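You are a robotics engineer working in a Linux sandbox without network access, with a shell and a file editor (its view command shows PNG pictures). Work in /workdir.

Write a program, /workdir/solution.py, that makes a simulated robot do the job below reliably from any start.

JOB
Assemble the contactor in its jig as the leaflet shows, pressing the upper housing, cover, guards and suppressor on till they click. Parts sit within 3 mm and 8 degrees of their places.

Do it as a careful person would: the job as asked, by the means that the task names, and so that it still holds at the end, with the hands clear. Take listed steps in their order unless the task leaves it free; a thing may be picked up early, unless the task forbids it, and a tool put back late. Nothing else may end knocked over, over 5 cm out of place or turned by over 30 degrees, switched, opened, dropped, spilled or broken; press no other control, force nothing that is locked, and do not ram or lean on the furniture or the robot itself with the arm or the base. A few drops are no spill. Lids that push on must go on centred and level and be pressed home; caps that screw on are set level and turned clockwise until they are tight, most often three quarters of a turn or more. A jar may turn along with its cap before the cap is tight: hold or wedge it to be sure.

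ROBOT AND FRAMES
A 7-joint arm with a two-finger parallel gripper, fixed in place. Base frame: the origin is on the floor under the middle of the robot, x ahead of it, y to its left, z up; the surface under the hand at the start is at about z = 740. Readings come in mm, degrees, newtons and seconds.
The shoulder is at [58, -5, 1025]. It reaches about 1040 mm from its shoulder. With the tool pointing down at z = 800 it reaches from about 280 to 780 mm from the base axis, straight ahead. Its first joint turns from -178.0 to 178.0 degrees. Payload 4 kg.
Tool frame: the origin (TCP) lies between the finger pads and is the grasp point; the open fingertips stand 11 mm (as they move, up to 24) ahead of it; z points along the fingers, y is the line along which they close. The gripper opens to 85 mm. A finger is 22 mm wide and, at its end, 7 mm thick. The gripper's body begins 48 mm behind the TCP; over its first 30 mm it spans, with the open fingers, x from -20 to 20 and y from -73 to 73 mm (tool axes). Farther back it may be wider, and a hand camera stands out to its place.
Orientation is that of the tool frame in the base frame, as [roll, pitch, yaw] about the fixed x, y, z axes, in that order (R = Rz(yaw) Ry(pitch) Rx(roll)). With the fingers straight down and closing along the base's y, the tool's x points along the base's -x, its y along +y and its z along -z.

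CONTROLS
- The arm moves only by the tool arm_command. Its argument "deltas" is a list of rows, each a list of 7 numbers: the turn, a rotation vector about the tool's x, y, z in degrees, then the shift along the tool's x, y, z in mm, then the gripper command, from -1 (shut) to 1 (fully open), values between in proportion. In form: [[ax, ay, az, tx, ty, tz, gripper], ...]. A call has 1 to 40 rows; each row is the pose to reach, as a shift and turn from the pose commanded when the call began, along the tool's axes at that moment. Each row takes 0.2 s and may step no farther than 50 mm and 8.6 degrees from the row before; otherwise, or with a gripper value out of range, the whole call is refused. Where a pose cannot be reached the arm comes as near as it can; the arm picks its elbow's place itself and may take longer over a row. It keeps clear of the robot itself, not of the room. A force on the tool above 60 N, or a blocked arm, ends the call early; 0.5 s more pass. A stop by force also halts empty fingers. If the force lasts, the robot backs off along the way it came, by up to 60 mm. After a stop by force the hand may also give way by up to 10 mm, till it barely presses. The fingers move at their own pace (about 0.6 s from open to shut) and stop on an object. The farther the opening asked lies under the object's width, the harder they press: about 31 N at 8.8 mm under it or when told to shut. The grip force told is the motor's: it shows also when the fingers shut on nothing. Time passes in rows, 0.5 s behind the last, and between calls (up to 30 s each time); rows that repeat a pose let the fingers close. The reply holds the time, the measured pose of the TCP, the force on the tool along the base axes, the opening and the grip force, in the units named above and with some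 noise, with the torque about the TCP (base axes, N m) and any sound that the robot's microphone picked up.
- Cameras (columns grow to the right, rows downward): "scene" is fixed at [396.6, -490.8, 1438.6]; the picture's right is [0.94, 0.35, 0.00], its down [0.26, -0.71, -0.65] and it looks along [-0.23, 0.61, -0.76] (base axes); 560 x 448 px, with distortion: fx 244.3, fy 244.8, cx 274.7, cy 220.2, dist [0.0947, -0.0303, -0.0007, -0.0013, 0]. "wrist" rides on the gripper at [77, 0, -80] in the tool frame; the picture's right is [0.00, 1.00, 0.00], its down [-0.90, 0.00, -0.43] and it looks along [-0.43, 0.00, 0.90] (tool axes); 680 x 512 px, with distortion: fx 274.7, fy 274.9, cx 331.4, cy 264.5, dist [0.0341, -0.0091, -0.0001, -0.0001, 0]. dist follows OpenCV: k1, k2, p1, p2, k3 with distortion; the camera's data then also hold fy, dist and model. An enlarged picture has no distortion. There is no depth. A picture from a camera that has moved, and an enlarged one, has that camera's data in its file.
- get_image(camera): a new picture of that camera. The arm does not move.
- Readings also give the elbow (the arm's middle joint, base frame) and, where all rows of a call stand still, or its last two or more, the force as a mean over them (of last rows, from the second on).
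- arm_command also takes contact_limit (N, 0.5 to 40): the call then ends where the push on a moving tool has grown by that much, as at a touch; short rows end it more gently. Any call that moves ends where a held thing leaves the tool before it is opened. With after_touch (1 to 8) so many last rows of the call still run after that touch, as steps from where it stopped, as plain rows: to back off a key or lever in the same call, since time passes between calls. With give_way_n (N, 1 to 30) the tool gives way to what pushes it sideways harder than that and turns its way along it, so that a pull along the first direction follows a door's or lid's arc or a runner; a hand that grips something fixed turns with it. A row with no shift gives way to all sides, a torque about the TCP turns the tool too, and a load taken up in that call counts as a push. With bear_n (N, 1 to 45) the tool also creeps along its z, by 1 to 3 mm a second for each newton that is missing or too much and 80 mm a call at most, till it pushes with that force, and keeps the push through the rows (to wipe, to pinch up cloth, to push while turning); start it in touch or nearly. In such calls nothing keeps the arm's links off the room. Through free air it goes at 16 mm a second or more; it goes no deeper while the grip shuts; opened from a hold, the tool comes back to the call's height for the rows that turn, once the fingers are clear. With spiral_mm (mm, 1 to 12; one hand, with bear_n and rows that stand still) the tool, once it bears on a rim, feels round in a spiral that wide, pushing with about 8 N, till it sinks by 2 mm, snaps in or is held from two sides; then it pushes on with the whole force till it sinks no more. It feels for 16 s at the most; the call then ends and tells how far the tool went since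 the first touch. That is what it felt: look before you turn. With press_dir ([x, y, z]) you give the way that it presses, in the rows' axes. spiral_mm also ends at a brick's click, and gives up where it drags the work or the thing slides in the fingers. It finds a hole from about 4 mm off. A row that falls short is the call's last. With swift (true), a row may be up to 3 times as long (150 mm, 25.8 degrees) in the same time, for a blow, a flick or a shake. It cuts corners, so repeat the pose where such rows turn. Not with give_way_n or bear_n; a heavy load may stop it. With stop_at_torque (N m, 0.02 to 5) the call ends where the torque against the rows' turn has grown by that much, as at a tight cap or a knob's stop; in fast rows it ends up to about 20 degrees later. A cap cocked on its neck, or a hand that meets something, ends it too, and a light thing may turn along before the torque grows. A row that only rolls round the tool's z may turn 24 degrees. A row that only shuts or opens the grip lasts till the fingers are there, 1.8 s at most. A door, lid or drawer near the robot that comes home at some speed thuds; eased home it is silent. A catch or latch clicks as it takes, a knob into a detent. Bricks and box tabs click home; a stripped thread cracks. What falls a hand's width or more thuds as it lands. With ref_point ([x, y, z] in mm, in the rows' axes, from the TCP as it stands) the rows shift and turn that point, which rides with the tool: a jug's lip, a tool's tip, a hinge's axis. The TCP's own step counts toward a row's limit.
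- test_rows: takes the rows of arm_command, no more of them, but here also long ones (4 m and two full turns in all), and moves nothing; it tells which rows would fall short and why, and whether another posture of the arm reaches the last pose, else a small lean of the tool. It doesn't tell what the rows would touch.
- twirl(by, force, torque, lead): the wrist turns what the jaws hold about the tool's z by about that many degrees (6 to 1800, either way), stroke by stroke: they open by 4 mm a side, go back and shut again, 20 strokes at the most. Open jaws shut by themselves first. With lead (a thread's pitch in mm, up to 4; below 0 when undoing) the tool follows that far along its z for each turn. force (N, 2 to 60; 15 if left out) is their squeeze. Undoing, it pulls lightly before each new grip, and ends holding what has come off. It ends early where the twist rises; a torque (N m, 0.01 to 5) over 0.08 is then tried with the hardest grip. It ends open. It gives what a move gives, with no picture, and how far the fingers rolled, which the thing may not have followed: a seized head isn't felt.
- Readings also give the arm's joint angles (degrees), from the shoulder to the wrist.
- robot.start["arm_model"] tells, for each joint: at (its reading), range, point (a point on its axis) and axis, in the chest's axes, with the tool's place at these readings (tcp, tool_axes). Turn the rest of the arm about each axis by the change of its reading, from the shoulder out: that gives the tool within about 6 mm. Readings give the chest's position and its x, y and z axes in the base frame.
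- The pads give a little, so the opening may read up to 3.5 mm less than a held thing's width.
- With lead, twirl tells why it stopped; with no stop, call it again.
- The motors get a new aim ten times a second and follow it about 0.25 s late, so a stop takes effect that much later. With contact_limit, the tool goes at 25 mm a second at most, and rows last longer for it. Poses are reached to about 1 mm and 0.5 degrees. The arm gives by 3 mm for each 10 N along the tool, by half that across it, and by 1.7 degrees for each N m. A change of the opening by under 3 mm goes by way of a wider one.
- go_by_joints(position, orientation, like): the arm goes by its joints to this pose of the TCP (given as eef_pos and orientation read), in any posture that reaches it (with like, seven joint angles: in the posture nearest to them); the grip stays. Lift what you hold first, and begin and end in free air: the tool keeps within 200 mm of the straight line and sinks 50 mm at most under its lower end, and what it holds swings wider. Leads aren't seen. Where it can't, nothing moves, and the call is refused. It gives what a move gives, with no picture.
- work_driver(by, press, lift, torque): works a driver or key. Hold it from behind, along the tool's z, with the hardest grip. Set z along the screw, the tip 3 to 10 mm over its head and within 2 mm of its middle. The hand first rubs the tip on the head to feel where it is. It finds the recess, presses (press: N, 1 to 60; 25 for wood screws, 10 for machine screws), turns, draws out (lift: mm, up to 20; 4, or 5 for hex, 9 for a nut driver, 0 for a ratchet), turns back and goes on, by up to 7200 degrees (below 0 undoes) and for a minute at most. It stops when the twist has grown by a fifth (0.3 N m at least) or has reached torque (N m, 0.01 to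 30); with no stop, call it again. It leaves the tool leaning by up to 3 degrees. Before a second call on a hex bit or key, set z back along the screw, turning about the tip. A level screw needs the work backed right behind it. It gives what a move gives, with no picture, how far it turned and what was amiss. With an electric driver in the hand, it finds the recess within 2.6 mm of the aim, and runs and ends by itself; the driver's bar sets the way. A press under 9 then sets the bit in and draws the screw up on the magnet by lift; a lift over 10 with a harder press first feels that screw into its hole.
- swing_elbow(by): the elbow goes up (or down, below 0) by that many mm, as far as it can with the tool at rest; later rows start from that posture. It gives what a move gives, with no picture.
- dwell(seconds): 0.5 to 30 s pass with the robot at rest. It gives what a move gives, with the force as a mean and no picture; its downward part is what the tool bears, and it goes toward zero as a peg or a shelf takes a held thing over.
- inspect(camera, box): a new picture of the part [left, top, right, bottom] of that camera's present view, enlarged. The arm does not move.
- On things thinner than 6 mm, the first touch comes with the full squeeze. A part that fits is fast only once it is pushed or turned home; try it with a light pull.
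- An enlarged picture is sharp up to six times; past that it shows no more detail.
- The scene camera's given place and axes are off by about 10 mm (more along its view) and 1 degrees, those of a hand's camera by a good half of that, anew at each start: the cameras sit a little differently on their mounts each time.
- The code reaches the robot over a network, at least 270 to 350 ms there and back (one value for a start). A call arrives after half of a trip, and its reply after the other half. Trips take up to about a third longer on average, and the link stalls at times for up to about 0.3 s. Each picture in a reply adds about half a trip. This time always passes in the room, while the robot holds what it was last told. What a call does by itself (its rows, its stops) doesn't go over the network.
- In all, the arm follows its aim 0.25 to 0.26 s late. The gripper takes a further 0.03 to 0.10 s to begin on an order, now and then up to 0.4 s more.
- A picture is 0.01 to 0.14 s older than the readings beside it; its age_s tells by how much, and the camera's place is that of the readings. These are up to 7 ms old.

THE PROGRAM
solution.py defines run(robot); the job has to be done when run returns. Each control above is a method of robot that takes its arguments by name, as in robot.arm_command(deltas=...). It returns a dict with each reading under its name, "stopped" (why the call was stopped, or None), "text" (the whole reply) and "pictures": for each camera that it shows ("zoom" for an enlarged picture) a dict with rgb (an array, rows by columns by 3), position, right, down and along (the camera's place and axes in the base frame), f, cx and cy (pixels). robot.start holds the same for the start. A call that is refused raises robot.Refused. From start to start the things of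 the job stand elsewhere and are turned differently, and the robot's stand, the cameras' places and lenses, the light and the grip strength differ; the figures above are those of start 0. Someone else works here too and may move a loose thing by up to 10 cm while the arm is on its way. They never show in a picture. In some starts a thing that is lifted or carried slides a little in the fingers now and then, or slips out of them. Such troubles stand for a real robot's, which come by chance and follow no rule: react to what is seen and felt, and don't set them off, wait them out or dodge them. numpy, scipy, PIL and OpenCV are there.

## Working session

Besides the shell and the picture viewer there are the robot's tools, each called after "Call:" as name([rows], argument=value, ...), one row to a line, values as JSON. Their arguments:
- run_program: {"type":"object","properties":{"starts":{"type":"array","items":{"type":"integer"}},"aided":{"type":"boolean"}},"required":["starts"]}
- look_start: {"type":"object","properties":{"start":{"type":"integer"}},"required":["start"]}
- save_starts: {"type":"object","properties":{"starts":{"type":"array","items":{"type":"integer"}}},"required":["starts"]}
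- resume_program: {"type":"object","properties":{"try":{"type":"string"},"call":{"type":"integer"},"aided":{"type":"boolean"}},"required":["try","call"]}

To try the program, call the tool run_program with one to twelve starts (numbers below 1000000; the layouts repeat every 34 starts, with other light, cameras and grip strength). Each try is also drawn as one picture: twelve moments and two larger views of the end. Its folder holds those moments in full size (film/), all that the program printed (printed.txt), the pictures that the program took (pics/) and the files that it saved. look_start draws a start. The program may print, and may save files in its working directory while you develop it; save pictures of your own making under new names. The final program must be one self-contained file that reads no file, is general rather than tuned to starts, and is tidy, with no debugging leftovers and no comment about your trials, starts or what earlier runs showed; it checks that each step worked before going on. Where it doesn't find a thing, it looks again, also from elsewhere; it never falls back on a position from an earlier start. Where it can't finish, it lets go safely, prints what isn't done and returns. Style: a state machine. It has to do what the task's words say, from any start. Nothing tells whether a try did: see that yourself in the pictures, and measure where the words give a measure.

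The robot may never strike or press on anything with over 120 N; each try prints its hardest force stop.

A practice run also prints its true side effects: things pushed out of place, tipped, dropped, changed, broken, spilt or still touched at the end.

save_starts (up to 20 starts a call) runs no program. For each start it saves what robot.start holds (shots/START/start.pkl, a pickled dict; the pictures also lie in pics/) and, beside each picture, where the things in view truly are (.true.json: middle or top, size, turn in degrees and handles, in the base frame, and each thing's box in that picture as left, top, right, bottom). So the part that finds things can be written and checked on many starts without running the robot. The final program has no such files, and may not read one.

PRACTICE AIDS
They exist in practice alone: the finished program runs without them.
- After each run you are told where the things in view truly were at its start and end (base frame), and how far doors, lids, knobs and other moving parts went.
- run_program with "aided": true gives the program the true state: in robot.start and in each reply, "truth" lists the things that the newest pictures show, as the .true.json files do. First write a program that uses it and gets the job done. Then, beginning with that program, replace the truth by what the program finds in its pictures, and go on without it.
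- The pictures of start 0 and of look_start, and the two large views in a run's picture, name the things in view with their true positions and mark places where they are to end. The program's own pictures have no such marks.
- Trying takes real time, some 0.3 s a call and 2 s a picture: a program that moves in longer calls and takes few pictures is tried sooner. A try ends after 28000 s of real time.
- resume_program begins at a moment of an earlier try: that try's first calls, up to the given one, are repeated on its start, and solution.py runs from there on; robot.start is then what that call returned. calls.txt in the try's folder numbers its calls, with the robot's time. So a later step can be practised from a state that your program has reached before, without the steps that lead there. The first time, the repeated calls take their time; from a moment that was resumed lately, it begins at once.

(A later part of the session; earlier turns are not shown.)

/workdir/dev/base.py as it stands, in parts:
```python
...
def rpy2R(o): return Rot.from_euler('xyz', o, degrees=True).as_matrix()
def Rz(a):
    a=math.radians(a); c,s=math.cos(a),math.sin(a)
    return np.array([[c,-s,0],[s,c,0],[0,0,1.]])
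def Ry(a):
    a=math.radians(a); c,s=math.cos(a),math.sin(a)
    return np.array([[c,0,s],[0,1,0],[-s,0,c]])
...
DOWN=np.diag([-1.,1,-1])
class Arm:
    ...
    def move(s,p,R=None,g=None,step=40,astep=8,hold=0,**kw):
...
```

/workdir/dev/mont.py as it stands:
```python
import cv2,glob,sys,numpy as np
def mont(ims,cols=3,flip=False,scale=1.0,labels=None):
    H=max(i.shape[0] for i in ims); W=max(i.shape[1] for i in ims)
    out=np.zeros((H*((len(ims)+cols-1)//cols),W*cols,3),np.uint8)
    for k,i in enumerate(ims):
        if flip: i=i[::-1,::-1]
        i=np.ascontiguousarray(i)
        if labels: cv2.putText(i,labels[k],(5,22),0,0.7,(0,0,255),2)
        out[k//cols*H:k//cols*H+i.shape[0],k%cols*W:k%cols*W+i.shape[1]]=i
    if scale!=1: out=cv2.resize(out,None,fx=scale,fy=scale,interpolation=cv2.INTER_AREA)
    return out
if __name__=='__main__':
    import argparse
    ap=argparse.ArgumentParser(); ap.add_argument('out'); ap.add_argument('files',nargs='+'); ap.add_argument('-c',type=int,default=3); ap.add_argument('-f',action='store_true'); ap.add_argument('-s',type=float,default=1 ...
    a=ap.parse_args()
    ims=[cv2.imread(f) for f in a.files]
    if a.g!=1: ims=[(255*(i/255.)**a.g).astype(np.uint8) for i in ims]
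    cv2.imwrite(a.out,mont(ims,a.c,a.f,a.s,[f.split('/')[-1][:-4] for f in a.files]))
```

View /workdir/pics/m.png

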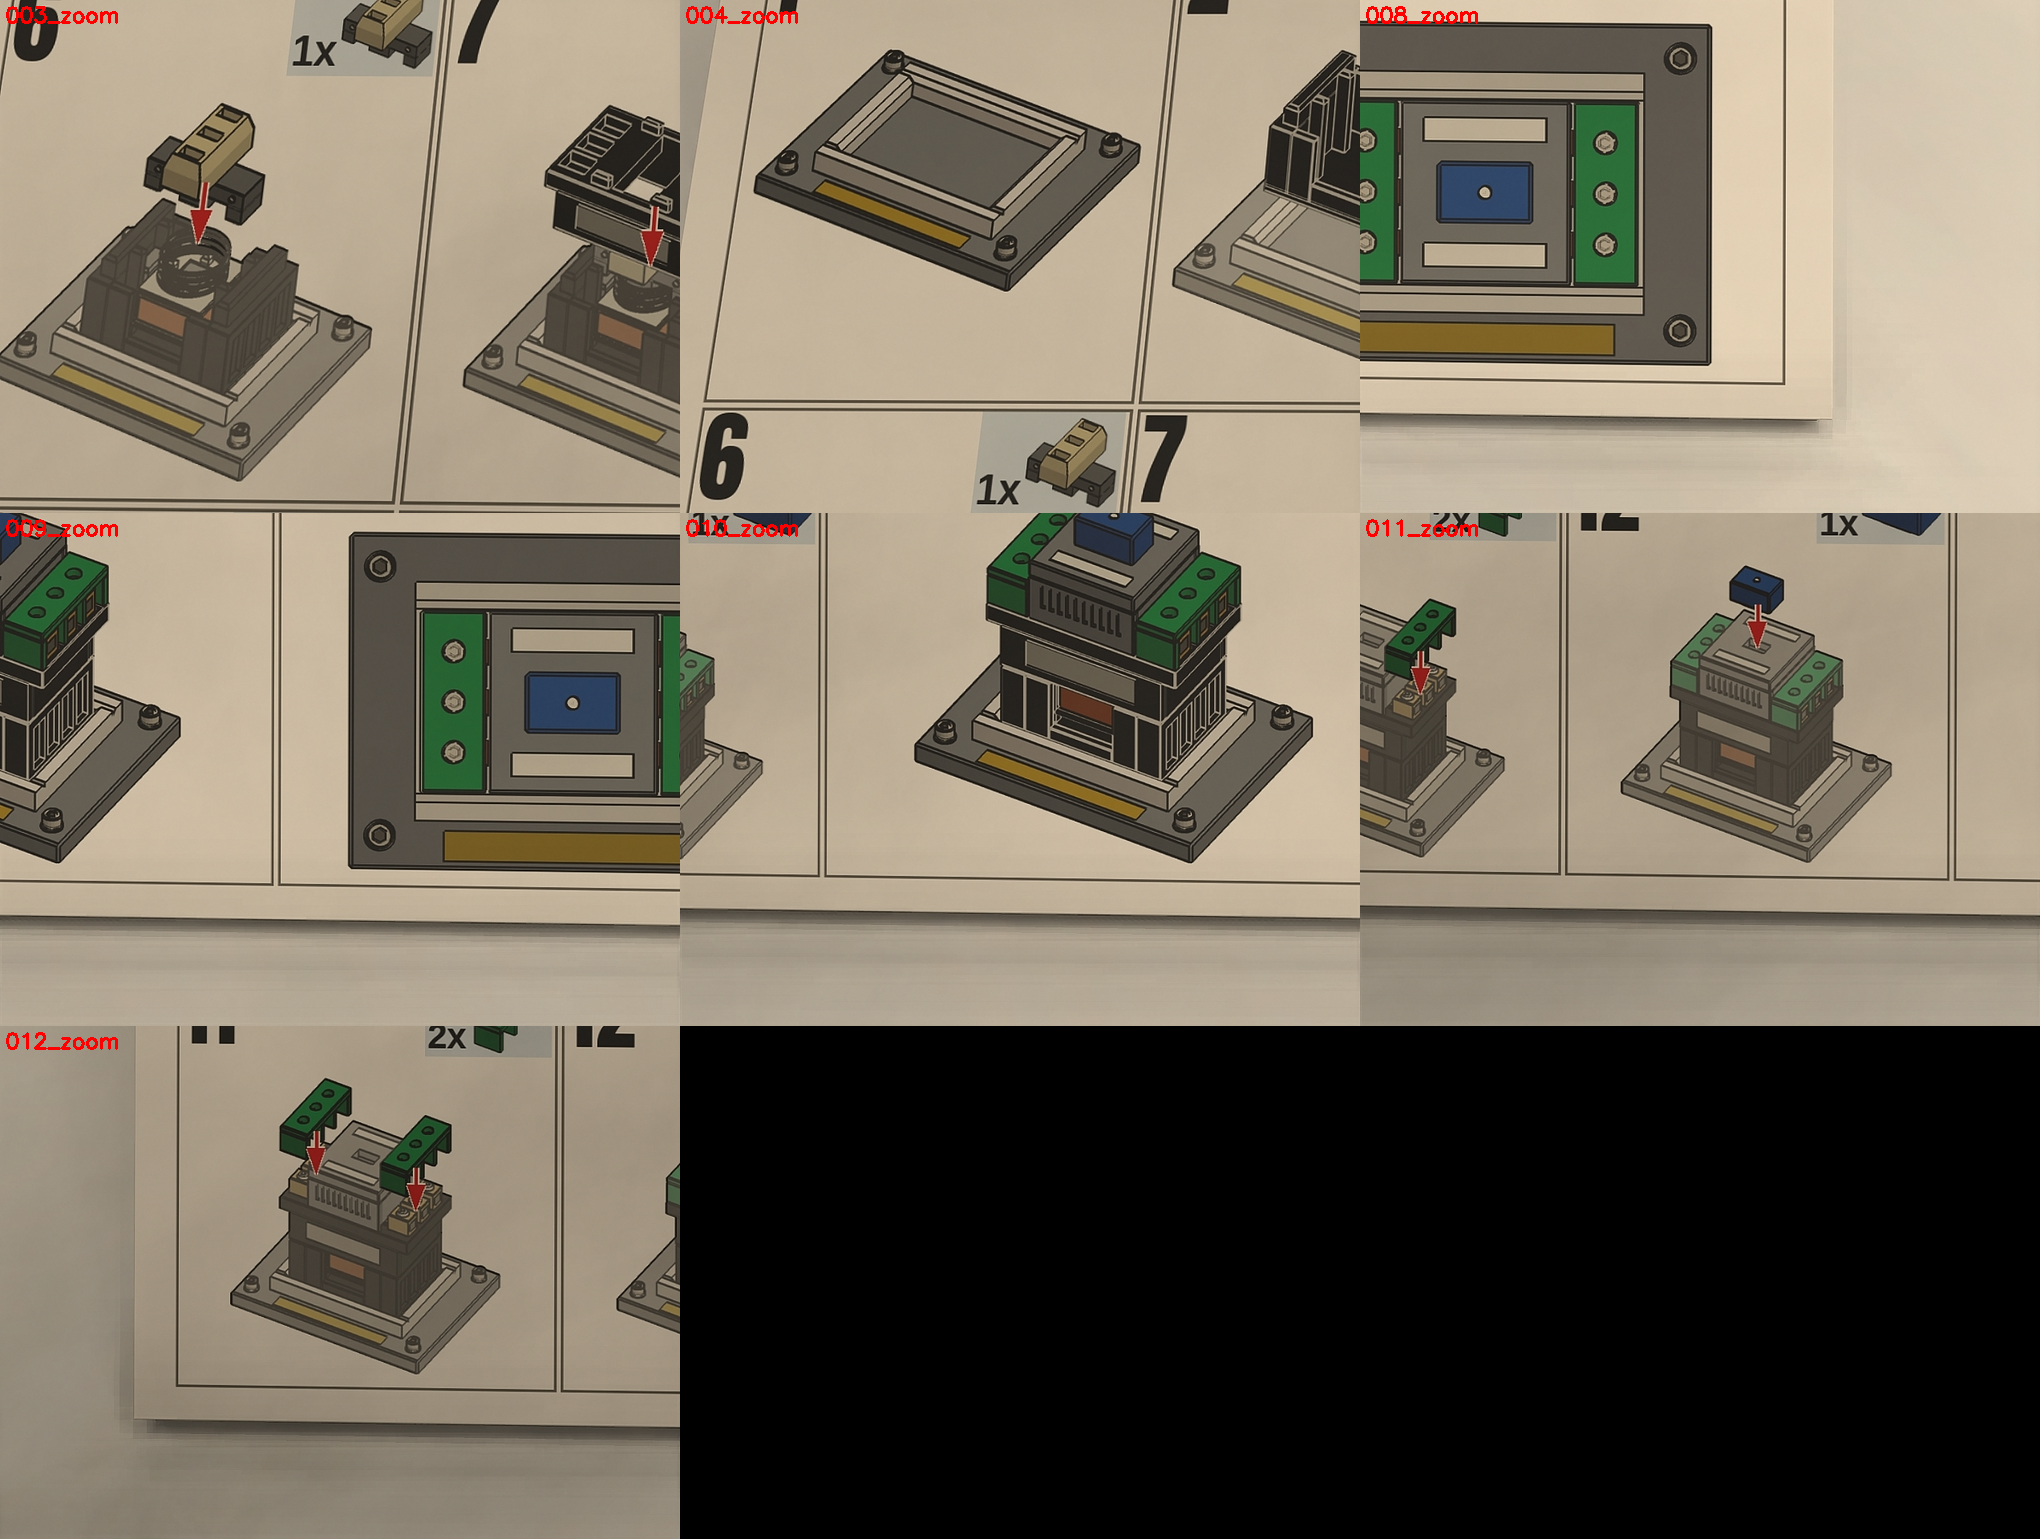

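Call:
save_starts(starts=[34,35,36,37])

```text
shots/34: start.pkl, pics/000_scene.true.json, pics/000_wrist.true.json
shots/35: start.pkl, pics/000_scene.true.json, pics/000_wrist.true.json
shots/36: start.pkl, pics/000_scene.true.json, pics/000_wrist.true.json
shots/37: start.pkl, pics/000_scene.true.json, pics/000_wrist.true.json
```

```bash
cd /workdir; python3 -c "
import json,pickle,numpy as np
for s in range(20):
    d=pickle.load(open(f'shots/{s}/start.pkl','rb'))
    T={}
    for c in ('scene','wrist'):
        for t in json.load(open(f'shots/{s}/pics/000_{c}.true.json'))['things']:
            T[(t['name'],tuple(t['centre']))]=t
    P=np.array([t['centre'] for t in T.values()])
    r=np.hypot(P[:,0],P[:,1])
    print(s,d['eef_pos'],d['orientation'],len(T),'x',P[:,0].min(),P[:,0].max(),'y',P[:,1].min(),P[:,1].max(),'r %d %d'%(r.min(),r.max()),'z',set(t['foot_top_z'][0] for t in T.values()),[(t['name'],t['tilt']) for t in T.values() if t['tilt']], set(t['name'] for t in T.values())-set(['lower housing','magnet core','copper coil','return spring','contact carrier','brass terminal','contact bridge','upper housing','arc cover']), d['pictures']['wrist']['f'],d['pictures']['wrist']['rgb'].shape)
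"
python3 dev/mont.py pics/m.png $(for i in 0 1 2 3 4 5 6 7 8 9 10 11; do echo shots/$i/pics/000_wrist.png; done) -c 4 -s 0.75
```

```text
0 [400.0, 145.8, 1045.6] [179.9, 0.1, 180.0] 16 x 349.0 697.0 y -175.0 402.0 r 355 781 z {740.0} [('contact bridge', 90)] set() 274.7 (512, 680, 3)
1 [317.6, -332.3, 1037.5] [180.0, 0.0, 180.0] 16 x 458.0 728.0 y -489.0 154.0 r 461 811 z {740.0} [] set() 274.7 (512, 680, 3)
2 [492.9, -229.0, 1052.8] [-179.9, 0.1, 180.0] 16 x 291.0 779.0 y -218.0 499.0 r 308 788 z {740.0} [] set() 274.7 (512, 680, 3)
3 [455.3, 63.4, 1038.2] [180.0, 0.0, -179.9] 16 x 382.0 817.0 y -195.0 417.0 r 382 837 z {740.0} [] set() 274.7 (512, 680, 3)
4 [424.5, 134.8, 1057.4] [-180.0, 0.0, 180.0] 16 x 367.0 776.0 y -384.0 304.0 r 401 852 z {740.0} [] set() 274.7 (512, 680, 3)
5 [428.3, -12.9, 1055.6] [180.0, 0.1, 180.0] 16 x 316.0 742.0 y -340.0 279.0 r 323 816 z {740.0} [] set() 274.7 (512, 680, 3)
6 [335.1, 314.5, 1062.7] [180.0, 0.0, -180.0] 16 x 385.0 733.0 y -276.0 449.0 r 424 739 z {740.0} [] set() 274.7 (512, 680, 3)
7 [475.7, 55.0, 1024.8] [-180.0, 0.0, 180.0] 16 x 365.0 788.0 y -253.0 372.0 r 365 816 z {740.0} [('contact bridge', 90)] set() 274.7 (512, 680, 3)
8 [448.4, -176.6, 1045.7] [180.0, 0.0, 180.0] 16 x 384.0 741.0 y -268.0 364.0 r 407 743 z {740.0} [] set() 274.7 (512, 680, 3)
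9 [472.3, -268.6, 1087.8] [-179.9, 0.1, -179.9] 16 x 385.0 765.0 y -235.0 473.0 r 386 812 z {740.0, 733.0} [('contact bridge', 29)] set() 274.7 (512, 680, 3)
10 [446.3, 111.4, 1043.6] [-180.0, 0.0, -180.0] 16 x 342.0 870.0 y -235.0 361.0 r 422 901 z {740.0} [] {'finger guard'} 274.7 (512, 680, 3)
11 [435.1, -48.4, 1058.4] [180.0, 0.0, -180.0] 16 x 399.0 794.0 y -179.0 422.0 r 404 821 z {740.0} [] set() 274.7 (512, 680, 3)
12 [517.8, -165.1, 981.2] [180.0, 0.0, -180.0] 16 x 342.0 734.0 y -166.0 474.0 r 397 842 z {740.0} [] set() 274.7 (512, 680, 3)
13 [340.7, -308.8, 1050.3] [-180.0, 0.0, 180.0] 16 x 363.0 729.0 y -228.0 360.0 r 399 744 z {740.0} [] set() 274.7 (512, 680, 3)
14 [397.5, -335.7, 986.9] [180.0, 0.0, -180.0] 16 x 322.0 736.0 y -276.0 226.0 r 381 746 z {740.0} [] set() 274.7 (512, 680, 3)
15 [371.9, -270.2, 1027.6] [180.0, 0.0, 180.0] 16 x 391.0 772.0 y -277.0 279.0 r 413 806 z {740.0} [] set() 274.7 (512, 680, 3)
16 [454.7, -141.3, 1074.3] [-180.0, 0.0, -179.9] 16 x 380.0 730.0 y -282.0 422.0 r 418 798 z {740.0} [] set() 274.7 (512, 680, 3)
17 [465.3, -281.0, 1024.4] [180.0, 0.1, -179.9] 16 x 370.0 766.0 y -298.0 345.0 r 376 808 z {740.0} [] set() 274.7 (512, 680, 3)
18 [473.1, 22.3, 1034.1] [-180.0, 0.0, -180.0] 16 x 437.0 791.0 y -210.0 488.0 r 438 899 z {740.0} [] set() 274.7 (512, 680, 3)
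19 [363.9, -252.5, 1030.1] [-180.0, 0.0, -180.0] 16 x 294.0 791.0 y -292.0 325.0 r 350 832 z {740.0} [] {'finger guard'} 274.7 (512, 680, 3)
```

View /workdir/pics/m.png

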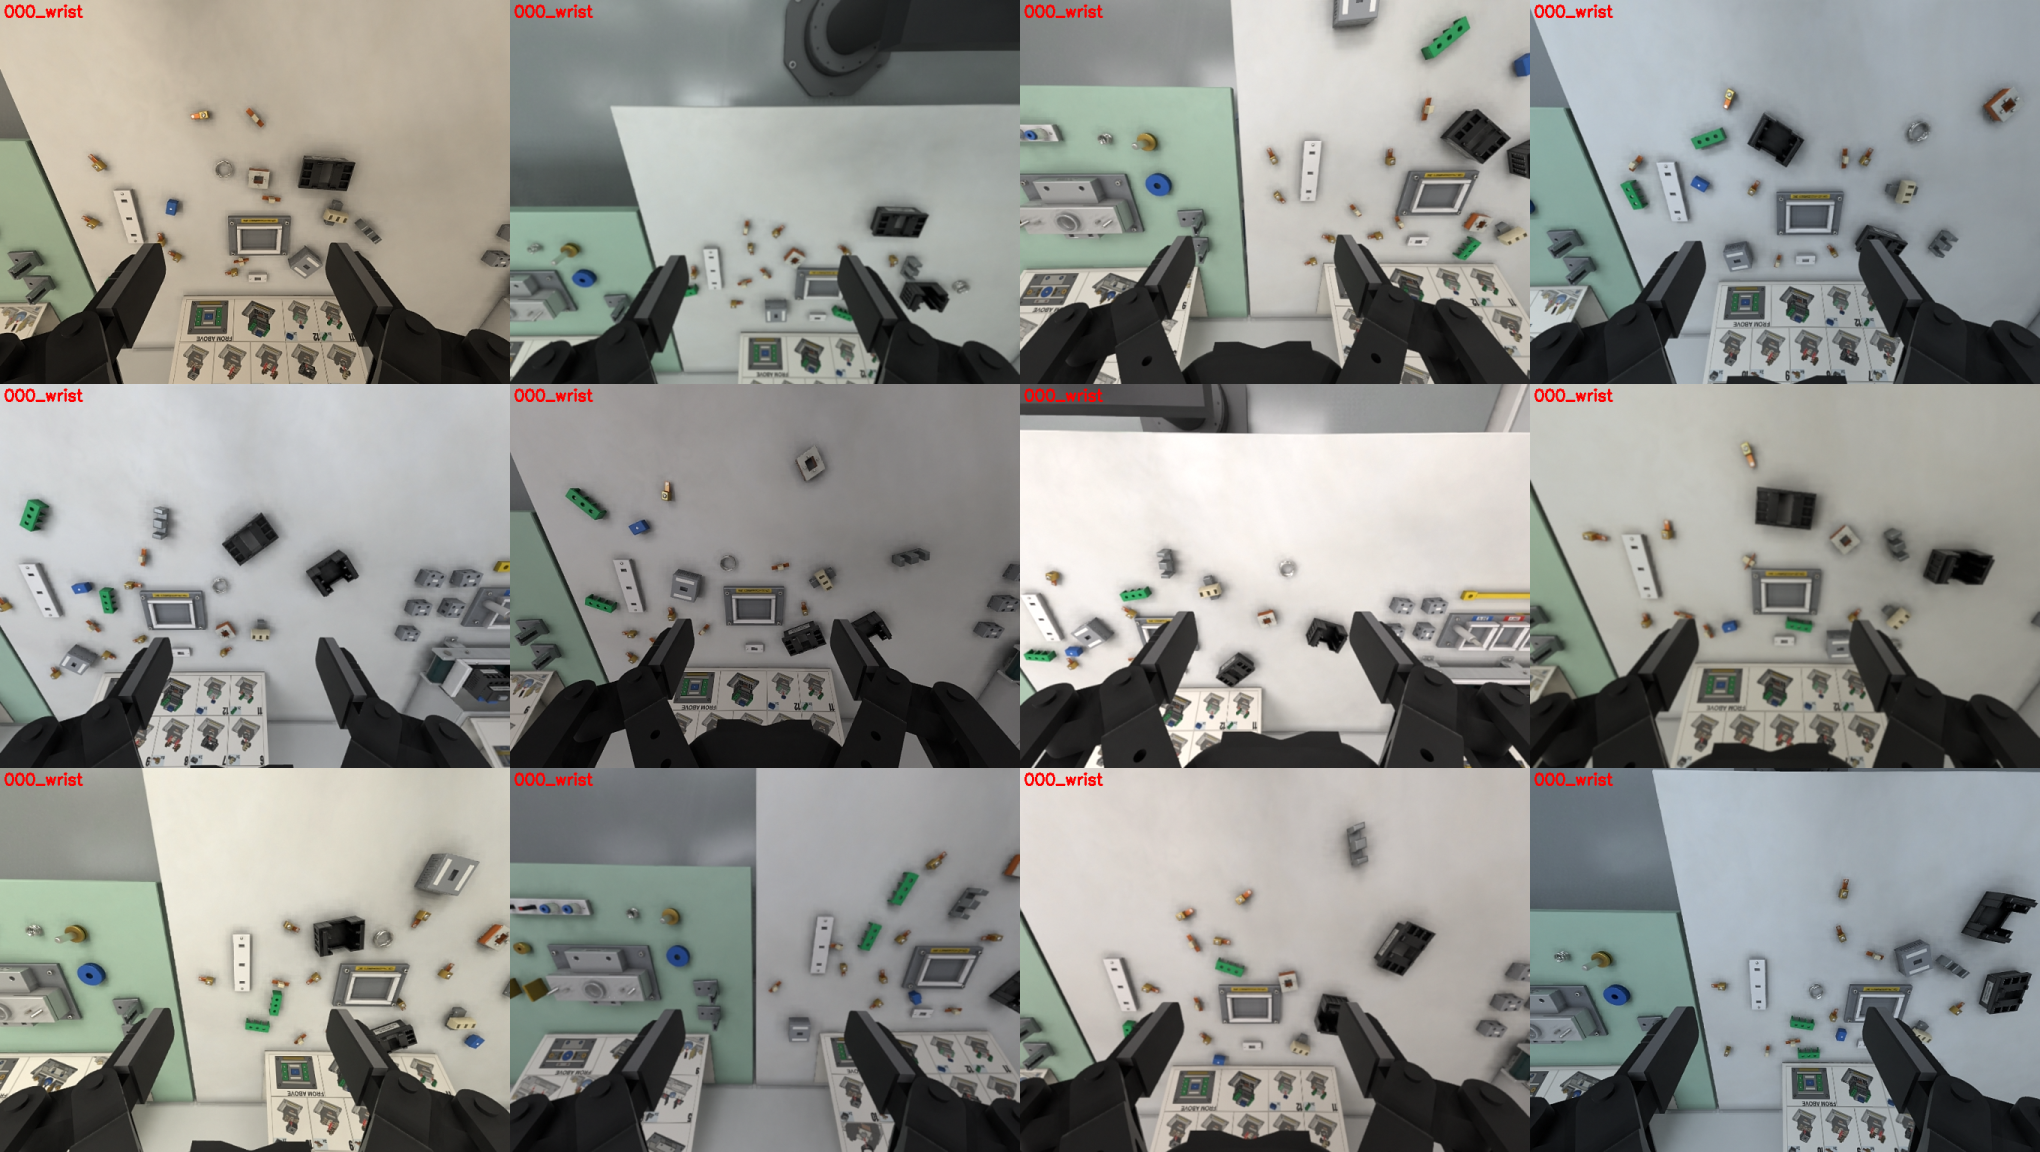

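```bash
cd /workdir; cat > dev/t1.py <<'EOF'
import sys; sys.path.insert(0,'dev')
from base import *
np.set_printoptions(precision=3,suppress=True,linewidth=200)
for s in list(range(20))+[34,35,36,37]:
    d=pickle.load(open(f'shots/{s}/start.pkl','rb'))
    w=d['pictures']['wrist']; R=rpy2R(d['orientation']); p=np.array(d['eef_pos'])
    print(s,R.T@(w['position']-p),R.T@w['along'],R.T@w['right'],w['f'],w['cx'],w['cy'],w['dist'][:2],d['pictures']['scene']['position'],d['pictures']['scene']['f'],d['chest position'],d['joint angles'], d['arm_model']['point'][1])
EOF
python3 dev/t1.py
cat dev/base.py > solution.py; cat >> solution.py <<'EOF'
def look(a,robot,P,yaw,dist,size,tilt=0):
    # camera axis through P
    R=Rz(yaw)@Ry(tilt)@DOWN
    C=np.array(P)-dist*(R@a.along)
    r=a.move(C-R@a.cam,R,hold=1)
    h=size/dist*275/2
    z=robot.inspect(camera='wrist',box=[int(331-h*1.33),int(264-h),int(331+h*1.33),int(264+h)])['pictures']['zoom']
    return dict(z,eef_pos=r['eef_pos'],orientation=r['orientation'],cmd=(a.p,a.R))
def run(robot):
    a=Arm(robot)
    w=robot.start['pictures']['wrist']
    a.cam=a.R.T@(w['position']-a.p); a.along=a.R.T@w['along']
    T=robot.start['truth']
    print(T)
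    items=[('jig',[590,165,748],130),('lower',[681,383,763],100),('core',[575,402,755],65),('coil',[459,169,751],60),('spring',[442,103,747],55),('carrier',[534,324,757],70),('terminal',[599,-40,748],55),('bridge',[502,196,751],55),('bridge2',[666,134,744],55),('upper',[447,288,758],110),('cover',[659,279,755],90),('guard',[729,-161,749],70),('supp',[515,-5,748],70)]
    out=[]
    for n,P,sz in items:
        for yaw,tilt in ((0,25),(-70,0),(70,0),(0,-15)):
            z=look(a,robot,P,yaw,200,sz,tilt); z['name']=n
            out.append(z)
    pickle.dump(out,open('views.pkl','wb'))
EOF
```

```text
0 [ 77.06    0.34  -80.234] [-0.43   0.001  0.903] [-0.     1.    -0.001] 274.7 331.4 264.5 [ 0.034 -0.009] [ 396.6 -490.8 1438.6] 244.3 [0.1, 0.1, 1024.8] [-20.4, 16.2, -55.7, 95.3, 13.7, 75.8, 142.3] [58.1, -5.0, 0.0]
1 [ 77.3  -0.6 -80.3] [-0.43   0.001  0.903] [ 0.     1.    -0.001] 274.7 331.4 264.5 [ 0.034 -0.009] [ 219.4  638.4 1440.5] 259.1 [-0.1, 0.1, 1024.8] [-51.7, 16.1, 0.9, 89.0, -0.3, 74.9, -127.3] [55.8, -3.3, 0.0]
2 [ 77.26   -0.24  -80.235] [-0.43   0.     0.903] [-0.  1. -0.] 274.7 331.4 264.5 [ 0.034 -0.009] [ 228.   490.8 1281.1] 269.0 [0.0, 0.1, 1025.0] [-7.1, 26.9, 34.9, 73.9, -15.1, 83.6, -139.4] [59.3, -5.3, 0.0]
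3 [ 76.1    -0.167 -80.4  ] [-0.43  -0.     0.903] [-0.001  1.    -0.   ] 274.7 331.4 264.5 [ 0.034 -0.009] [  56.7 -490.3 1280.5] 257.0 [0.2, 0.1, 1024.9] [-34.7, 25.1, -64.2, 91.0, 23.0, 78.4, 147.9] [56.9, -4.4, 0.0]
4 [ 76.5   0.4 -80.4] [-0.431 -0.001  0.902] [0.    1.    0.001] 274.7 331.4 264.5 [ 0.034 -0.009] [ 401.   638.5 1440.3] 276.3 [0.1, 0.1, 1024.8] [-22.8, 20.1, -59.4, 90.3, 17.5, 79.6, 141.8] [57.9, -5.0, 0.0]
5 [ 77.56    0.5   -80.335] [-0.429 -0.001  0.904] [-0.     1.     0.001] 274.7 331.4 264.5 [ 0.034 -0.009] [ 226.9  639.6 1281.5] 276.8 [-0.0, -0.0, 1024.6] [119.5, -41.2, 77.7, 96.9, 40.1, 92.7, 136.7] [64.7, 2.6, 0.0]
6 [ 77.4  -0.6 -79.6] [-0.43   0.002  0.903] [ 0.001  1.    -0.002] 274.7 331.4 264.5 [ 0.034 -0.009] [ 226.4 -490.2 1440.5] 253.0 [0.1, -0.1, 1024.8] [48.0, 15.1, -0.8, 85.8, 0.2, 79.2, 131.2] [64.0, -3.6, 0.0]
7 [ 77.2   0.5 -80.2] [-0.431  0.     0.903] [0.002 1.    0.   ] 274.7 331.4 264.5 [ 0.034 -0.009] [ 230.4  642.9 1281.8] 260.1 [-0.0, 0.1, 1024.6] [-34.2, 29.6, -65.3, 89.4, 27.2, 78.6, 146.3] [57.0, -4.4, 0.0]
8 [ 77.4   0.6 -80.1] [-0.43  -0.     0.903] [0.001 1.    0.001] 274.7 331.4 264.5 [ 0.034 -0.009] [ 407.4  639.8 1281.6] 224.4 [0.1, 0.1, 1025.0] [8.4, 19.8, 46.7, 87.9, -14.6, 78.5, -140.5] [60.8, -5.3, 0.0]
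9 [ 77.16   -0.105 -80.035] [-0.43   0.     0.903] [-0.001  1.    -0.001] 274.7 331.4 264.5 [ 0.034 -0.009] [  57.8  493.  1439.2] 212.8 [0.1, 0.0, 1025.1] [-13.9, 26.5, 33.6, 67.6, -14.3, 89.7, -135.3] [58.7, -5.2, 0.0]
10 [ 76.5  -0.2 -80.3] [-0.43   0.002  0.903] [ 0.002  1.    -0.001] 274.7 331.4 264.5 [ 0.034 -0.009] [ 229.  -641.5 1441.5] 242.3 [-0.1, -0.0, 1024.7] [-27.2, 24.8, -63.6, 90.0, 22.4, 79.2, 141.5] [57.5, -4.8, 0.0]
11 [ 76.4   0.2 -80.3] [-0.432 -0.001  0.902] [0.    1.    0.001] 274.7 331.4 264.5 [ 0.034 -0.009] [  60.   642.1 1441.9] 267.6 [-0.1, 0.0, 1025.0] [-135.1, -40.7, -78.8, 91.8, -40.1, 96.0, -125.1] [56.2, 3.8, 0.0]
12 [ 76.8  -0.3 -80.3] [-0.429 -0.001  0.903] [-0.002  1.     0.   ] 274.7 331.4 264.5 [ 0.034 -0.009] [ 230.2  497.4 1439.2] 224.5 [0.0, -0.0, 1024.6] [7.1, 31.2, 44.1, 84.3, -22.1, 73.4, -140.8] [60.7, -5.3, 0.0]
13 [ 77.7   0.3 -80.4] [-0.43   0.001  0.903] [-0.     1.    -0.001] 274.7 331.4 264.5 [ 0.034 -0.009] [ 227.   490.7 1280.4] 255.8 [0.0, 0.1, 1024.9] [-47.8, 15.3, 0.2, 87.7, -0.1, 77.0, -132.0] [56.0, -3.6, 0.0]
14 [ 76.2   0.1 -80.2] [-0.43  -0.     0.903] [0.001 1.    0.001] 274.7 331.4 264.5 [ 0.034 -0.009] [ 223.7  489.9 1439.4] 239.9 [0.0, 0.1, 1025.0] [-41.9, 25.4, 4.8, 84.8, -2.2, 69.9, -133.0] [56.4, -4.0, 0.0]
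15 [ 77.   -0.9 -80.4] [-0.431  0.001  0.902] [ 0.001  1.    -0.   ] 274.7 331.4 264.5 [ 0.034 -0.009] [ 398.8  488.5 1280.4] 237.5 [-0.0, -0.1, 1024.7] [-33.1, 15.4, 10.5, 92.0, -2.9, 72.8, -135.9] [57.1, -4.5, 0.0]
16 [ 76.601  -0.566 -80.2  ] [-0.43  -0.002  0.903] [-0.001  1.     0.001] 274.7 331.4 264.5 [ 0.034 -0.009] [ 223.5 -638.2 1281.2] 284.7 [0.1, -0.1, 1025.0] [4.1, 15.8, 32.5, 84.6, -8.5, 82.0, -151.3] [60.4, -5.4, 0.0]
17 [ 77.059   0.635 -80.335] [-0.43  -0.001  0.903] [-0.001  1.     0.001] 274.7 331.4 264.5 [ 0.034 -0.009] [ 224.2  490.9 1438.8] 217.4 [0.1, -0.1, 1024.7] [-17.9, 27.3, 27.9, 77.1, -12.7, 78.6, -134.4] [58.3, -5.1, 0.0]
18 [ 76.8  -0.7 -80.3] [-0.43  -0.     0.903] [0.    1.    0.001] 274.7 331.4 264.5 [ 0.034 -0.009] [  56.2  641.8 1439. ] 270.8 [-0.1, 0.1, 1024.7] [-38.5, 27.1, -63.1, 89.2, 24.4, 78.8, 153.2] [56.6, -4.2, 0.0]
19 [ 76.9   0.8 -80.2] [-0.431  0.001  0.902] [ 0.002  1.    -0.   ] 274.7 331.4 264.5 [ 0.034 -0.009] [ 400.7  639.2 1439.6] 212.3 [0.0, -0.0, 1024.7] [-28.7, 13.0, 14.1, 94.9, -3.3, 72.5, -136.5] [57.4, -4.7, 0.0]
34 [ 77.5   0.2 -80.2] [-0.43   0.     0.903] [ 0.  1. -0.] 274.7 331.4 264.5 [ 0.034 -0.009] [ 406.5  490.6 1280.2] 218.2 [0.0, 0.0, 1024.8] [-1.4, 16.0, 38.3, 82.4, -9.9, 85.0, -140.5] [59.9, -5.4, 0.0]
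35 [ 77.5  -0.5 -80.4] [-0.431 -0.002  0.902] [-0.001  1.     0.001] 274.7 331.4 264.5 [ 0.034 -0.009] [ 403.8  636.4 1284.7] 244.3 [0.1, -0.0, 1024.7] [-55.9, 16.3, 0.1, 87.5, 0.0, 76.2, -124.0] [55.5, -3.0, 0.0]
36 [ 76.9    -0.166 -80.3  ] [-0.43  -0.001  0.903] [-0.002  1.     0.   ] 274.7 331.4 264.5 [ 0.034 -0.009] [ 227.   490.7 1280.4] 217.3 [-0.0, -0.1, 1024.8] [7.5, 29.0, 41.6, 80.5, -19.2, 77.7, -145.3] [60.7, -5.3, 0.0]
37 [ 77.   -0.8 -80.4] [-0.43   0.001  0.903] [ 0.  1. -0.] 274.7 331.4 264.5 [ 0.034 -0.009] [  60.2  493.  1281.5] 266.2 [-0.1, 0.2, 1024.8] [-12.5, 24.4, 28.5, 83.2, -11.8, 75.3, -138.2] [58.8, -5.2, 0.0]
```

Call:
run_program(starts=[0], aided=true)

```text
start 0: the program ran to its end; ended at 205 s after 104 calls; force stops 1, the hardest at 63 N; side effects: none; picture: runs/007_start0/film.png
truly, at the start (base frame, mm): lower housing middle [681.0, 383.0, 763.0], turned -169.0 degrees; magnet core middle [575.0, 402.0, 755.0], turned 48.0 degrees; copper coil middle [459.0, 169.0, 751.0], turned 175.0 degrees; return spring middle [442.0, 103.0, 747.0], turned 30.0 degrees; contact carrier middle [534.0, 324.0, 757.0], turned -13.0 degrees; brass terminal middle [349.0, 69.0, 748.0], turned 99.0 degrees; brass terminal middle [429.0, -124.0, 748.0], turned 33.0 degrees; brass terminal middle [599.0, -40.0, 748.0], turned 5.0 degrees; brass terminal middle [644.0, -17.0, 748.0], turned 52.0 degrees; brass terminal middle [697.0, 110.0, 748.0], turned 106.0 degrees; brass terminal middle [553.0, -175.0, 748.0], turned 49.0 degrees; contact bridge middle [502.0, 196.0, 751.0], turned 82.0 degrees; contact bridge middle [352.0, 161.0, 751.0], turned 45.0 degrees; contact bridge middle [666.0, 134.0, 744.0], turned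 102.0 degrees; upper housing middle [447.0, 288.0, 758.0], turned 86.0 degrees; arc cover middle [659.0, 279.0, 755.0], turned -132.0 degrees
truly, at the end (base frame, mm): lower housing middle [733.0, 436.0, 763.0], turned -158.0 degrees; magnet core middle [617.0, 366.0, 755.0], turned -37.0 degrees; copper coil middle [430.0, 116.0, 751.0], turned -146.0 degrees; return spring middle [402.0, 99.0, 747.0], turned 33.0 degrees; contact carrier middle [507.0, 311.0, 757.0], turned -45.0 degrees; brass terminal middle [349.0, 69.0, 748.0], turned 99.0 degrees; brass terminal middle [429.0, -124.0, 748.0], turned 33.0 degrees; brass terminal middle [599.0, -40.0, 748.0], turned 5.0 degrees; brass terminal middle [644.0, -17.0, 748.0], turned 52.0 degrees; brass terminal middle [697.0, 110.0, 748.0], turned 106.0 degrees; brass terminal middle [553.0, -175.0, 748.0], turned 49.0 degrees; contact bridge middle [513.0, 182.0, 744.0], turned 68.0 degrees; contact bridge middle [343.0, 170.0, 744.0], turned 45.0 degrees; contact bridge middle [666.0, 134.0, 744.0], turned 102.0 degrees; upper housing middle [450.0, 357.0, 758.0], turned 83.0 degrees; arc cover middle [696.0, 311.0, 755.0], turned -31.0 degrees
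[{'name': 'lower housing', 'centre': [681.0, 383.0, 763.0], 'size': [76.0, 54.0, 46.0], 'yaw': -169.0, 'tilt': 0, 'foot_top_z': [740.0, 786.0]}, {'name': 'magnet core', 'centre': [575.0, 402.0, 755.0], 'size': [52.0, 16.0, 30.0], 'yaw': 48.0, 'tilt': 0, 'foot_top_z': [740.0, 770.0]}, {'name': 'copper coil', 'centre': [459.0, 169.0, 751.0], 'size': [34.0, 38.0, 23.0], 'yaw': 175.0, 'tilt': 0, 'foot_top_z': [740.0, 763.0]}, {'name': 'return spring', 'centre': [442.0, 103.0, 747.0], 'size': [32.0, 32.0, 14.0], 'yaw': 30.0, 'tilt': 0, 'foot_top_z': [740.0, 754.0]}, {'name': 'contact carrier', 'centre': [534.0, 324.0, 757.0], 'size': [52.0, 42.0, 33.0], 'yaw': -13.0, 'tilt': 0, 'foot_top_z': [740.0, 773.0]}, {'name': 'brass terminal', 'centre': [349.0, 69.0, 748.0], 'size': [30.0, 11.0, 17.0], 'yaw': 99.0, 'tilt': 0, 'foot_top_z': [740.0, 757.0]}, {'name': 'brass terminal', 'centre': [429.0, -124.0, 748.0], 'size': [30.0, 11.0, 17.0], 'yaw': 33.0, 'tilt': 0, 'foot_top_z': [740.0, 757.0]}, {'name': 'brass terminal', 'centre': [599.0, -40.0, 748.0], 'size': [30.0, 11.0, 17.0], 'yaw': 5.0, 'tilt': 0, 'foot_top_z': [740.0, 757.0]}, {'name': 'brass terminal', 'centre': [644.0, -17.0, 748.0], 'size': [30.0, 11.0, 17.0], 'yaw': 52.0, 'tilt': 0, 'foot_top_z': [740.0, 757.0]}, {'name': 'brass terminal', 'centre': [697.0, 110.0, 748.0], 'size': [30.0, 11.0, 17.0], 'yaw': 106.0, 'tilt': 0, 'foot_top_z': [740.0, 757.0]}, {'name': 'brass terminal', 'centre': [553.0, -175.0, 748.0], 'size': [30.0, 11.0, 17.0], 'yaw': 49.0, 'tilt': 0, 'foot_top_z': [740.0, 757.0]}, {'name': 'contact bridge', 'centre': [502.0, 196.0, 751.0], 'size': [36.0, 8.0, 22.0], 'yaw': 82.0, 'tilt': 0, 'foot_top_z': [740.0, 762.0]}, {'name': 'contact bridge', 'centre': [352.0, 161.0, 751.0], 'size': [36.0, 8.0, 22.0],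 'yaw': 45.0, 'tilt': 0, 'foot_top_z': [740.0, 762.0]}, {'name': 'contact bridge', 'centre': [666.0, 134.0, 744.0], 'size': [36.0, 8.0, 22.0], 'yaw': 102.0, 'tilt': 90, 'foot_top_z': [740.0, 748.0]}, {'name': 'upper housing', 'centre': [447.0, 288.0, 758.0], 'size': [90.0, 54.0, 36.0], 'yaw': 86.0, 'tilt': 0, 'foot_top_z': [740.0, 776.0]}, {'name': 'arc cover', 'centre': [659.0, 279.0, 755.0], 'size': [50.0, 54.0, 30.0], 'yaw': -132.0, 'tilt': 0, 'foot_top_z': [740.0, 770.0]}]
```

```bash
cd /workdir; head -30 runs/007_start0/calls.txt; cat > dev/t1.py <<'EOF'
import sys; sys.path.insert(0,'dev')
from base import *
from mont import mont
np.set_printoptions(precision=1,suppress=True,linewidth=200)
V=pickle.load(open('runs/007_start0/views.pkl','rb'))
for v in V: print(v['name'],v['eef_pos'],v['cmd'][0],v['orientation'],Rot.from_matrix(v['cmd'][1]).as_euler('xyz',degrees=True))
cv2.imwrite('pics/m.png',mont([v['rgb'][...,::-1] for v in V[:24]],4,scale=0.5))
EOF
python3 dev/t1.py
```

```text
1 2.8 s arm_command
2 3.2 s inspect
3 6.5 s arm_command
4 6.9 s inspect
5 11.9 s arm_command
6 12.3 s inspect
7 15.4 s arm_command
8 15.8 s inspect
9 19.2 s arm_command
10 19.7 s inspect
11 23.2 s arm_command
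12 23.6 s inspect
13 28.5 s arm_command
14 28.9 s inspect
15 32.0 s arm_command
16 32.4 s inspect
17 34.7 s arm_command
18 35.1 s inspect
19 38.3 s arm_command
20 38.8 s inspect
21 43.6 s arm_command
22 44.1 s inspect
23 47.1 s arm_command
24 47.5 s inspect
25 50.0 s arm_command
26 50.4 s inspect
27 53.8 s arm_command
28 54.1 s inspect
29 59.0 s arm_command
30 59.4 s inspect
jig [620.6, 162.4, 844.6] [624.4 164.5 842.7] [179.9, -25.0, 179.9] [180. -25. 180.]
jig [586.1, 172.5, 849.2] [586.5 173.2 848.3] [-179.9, -0.1, 109.8] [180.   0. 110.]
jig [587.9, 158.2, 847.9] [587.4 156.5 848.3] [-180.0, 0.1, -119.3] [-180.    0. -110.]
jig [558.8, 171.4, 841.7] [555.4 164.5 842.6] [-179.9, 15.3, 170.9] [180.  15. 180.]
lower [676.6, 287.2, 849.7] [715.4 382.5 857.7] [179.9, -9.4, 170.6] [180. -25. 180.]
lower [641.0, 300.2, 846.4] [677.5 391.2 863.3] [165.5, 5.4, 100.0] [180.   0. 110.]
lower [638.4, 284.3, 847.0] [678.4 374.5 863.3] [-165.5, 5.4, -118.9] [-180.    0. -110.]
lower [610.9, 297.1, 832.9] [646.4 382.5 857.6] [-179.9, 30.3, 170.5] [180.  15. 180.]
core [581.1, 322.6, 814.8] [609.4 401.5 849.7] [-180.0, -9.6, 170.7] [180. -25. 180.]
core [544.3, 335.2, 811.8] [571.5 410.2 855.3] [165.2, 5.1, 99.9] [180.   0. 110.]
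core [543.4, 318.9, 811.1] [572.4 393.5 855.3] [-165.5, 5.3, -118.6] [-180.    0. -110.]
core [514.9, 332.7, 796.1] [540.4 401.5 849.6] [179.9, 30.3, 170.4] [180.  15. 180.]
coil [434.5, 108.3, 780.2] [493.4 168.5 845.7] [179.7, -9.6, 170.5] [180. -25. 180.]
coil [398.1, 124.3, 775.9] [455.5 177.2 851.3] [165.2, 5.2, 99.8] [180.   0. 110.]
coil [394.9, 108.0, 775.6] [456.4 160.5 851.3] [-165.5, 5.6, -118.8] [-180.    0. -110.]
coil [380.8, 115.3, 768.6] [424.4 168.5 845.6] [-169.2, 21.1, -155.6] [180.  15. 180.]
spring [451.5, 70.5, 779.2] [476.4 102.5 841.7] [-169.4, -18.3, -163.4] [180. -25. 180.]
spring [412.4, 67.3, 780.8] [438.5 111.2 847.3] [177.5, 11.8, 130.4] [180.   0. 110.]
spring [420.3, 52.0, 785.0] [439.4  94.5 847.3] [-170.6, -7.3, -89.8] [-180.    0. -110.]
spring [395.0, 49.5, 775.4] [407.4 102.5 841.6] [-167.2, 16.5, -145.3] [180.  15. 180.]
carrier [418.9, 317.6, 752.3] [568.4 323.5 851.7] [-167.0, -22.8, -154.2] [180. -25. 180.]
carrier [384.4, 310.7, 751.3] [530.5 332.2 857.3] [-178.1, 12.1, 141.5] [180.   0. 110.]
carrier [390.1, 298.3, 752.3] [531.4 315.5 857.3] [-174.2, -10.6, -79.7] [-180.    0. -110.]
carrier [364.9, 284.4, 747.8] [499.4 323.5 851.6] [-167.1, 16.9, -145.3] [180.  15. 180.]
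terminal [659.3, 46.3, 813.3] [633.4 -40.5 842.7] [-166.8, -22.4, -154.3] [180. -25. 180.]
terminal [621.5, 34.9, 817.6] [595.5 -31.8 848.3] [-177.8, 12.0, 141.3] [180.   0. 110.]
terminal [627.5, 26.6, 820.1] [596.4 -48.5 848.3] [-167.8, -2.8, -126.6] [-180.    0. -110.]
terminal [599.4, 41.1, 807.2] [564.4 -40.5 842.6] [-172.4, 25.4, 166.4] [180.  15. 180.]
bridge [644.4, 275.8, 781.7] [536.4 195.5 845.7] [-173.4, -14.2, 161.5] [180. -25. 180.]
bridge [605.2, 293.8, 775.8] [498.5 204.2 851.3] [172.3, 9.9, 93.3] [180.   0. 110.]
bridge [603.7, 278.2, 782.0] [499.4 187.5 851.3] [-168.2, -2.2, -126.7] [-180.    0. -110.]
bridge [578.1, 290.8, 774.4] [467.4 195.5 845.6] [-173.2, 25.7, 166.0] [180.  15. 180.]
bridge2 [723.8, 201.2, 797.0] [700.4 133.5 838.7] [-173.2, -3.5, 162.9] [180. -25. 180.]
bridge2 [688.7, 219.3, 787.6] [662.5 142.2 844.3] [162.0, 13.4, 92.5] [180.   0. 110.]
bridge2 [686.2, 202.9, 789.1] [663.4 125.5 844.3] [-157.7, 0.9, -125.3] [-180.    0. -110.]
bridge2 [661.5, 216.7, 770.2] [631.4 133.5 838.6] [-171.5, 36.0, 168.2] [180.  15. 180.]
upper [586.8, 387.2, 750.3] [481.4 287.5 852.7] [-172.7, -0.1, 162.4] [180. -25. 180.]
upper [561.0, 399.3, 750.4] [443.5 296.2 858.3] [159.3, 15.3, 90.9] [180.   0. 110.]
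upper [552.1, 398.1, 753.2] [444.4 279.5 858.3] [-155.3, 2.4, -126.3] [-180.    0. -110.]
upper [549.5, 396.3, 751.8] [412.4 287.5 852.6] [-169.6, 42.1, 169.6] [180.  15. 180.]
cover [710.9, 345.2, 804.8] [693.4 278.5 849.7] [-172.7, 9.8, 163.3] [180. -25. 180.]
cover [681.0, 361.5, 786.1] [655.5 287.2 855.3] [149.0, 18.3, 89.2] [180.   0. 110.]
cover [677.3, 345.6, 787.8] [656.4 270.5 855.3] [-144.8, 4.2, -124.1] [-180.    0. -110.]
cover [657.7, 357.1, 765.1] [624.4 278.5 849.6] [-169.0, 49.6, 170.2] [180.  15. 180.]
guard [639.7, -85.1, 896.1] [ 763.4 -161.5  843.7] [-172.7, 10.0, 163.2] [180. -25. 180.]
guard [607.1, -68.2, 876.1] [ 725.5 -152.8  849.3] [148.9, 18.3, 89.1] [180.   0. 110.]
guard [601.2, -84.2, 879.6] [ 726.4 -169.5  849.3] [-144.8, 4.4, -124.2] [-180.    0. -110.]
guard [581.0, -72.1, 855.7] [ 694.4 -161.5  843.6] [-169.2, 49.3, 170.3] [180.  15. 180.]
supp [514.1, 102.0, 754.5] [549.4  -5.5 842.7] [-173.0, 10.0, 163.2] [180. -25. 180.]
supp [488.3, 109.9, 756.6] [511.5   3.2 848.3] [151.4, 18.6, 90.9] [180.   0. 110.]
supp [490.4, 120.0, 759.4] [512.4 -13.5 848.3] [-146.9, 7.5, -125.9] [-180.    0. -110.]
supp [480.9, 108.2, 761.0] [480.4  -5.5 842.6] [-149.2, 18.1, -136.6] [180.  15. 180.]
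```

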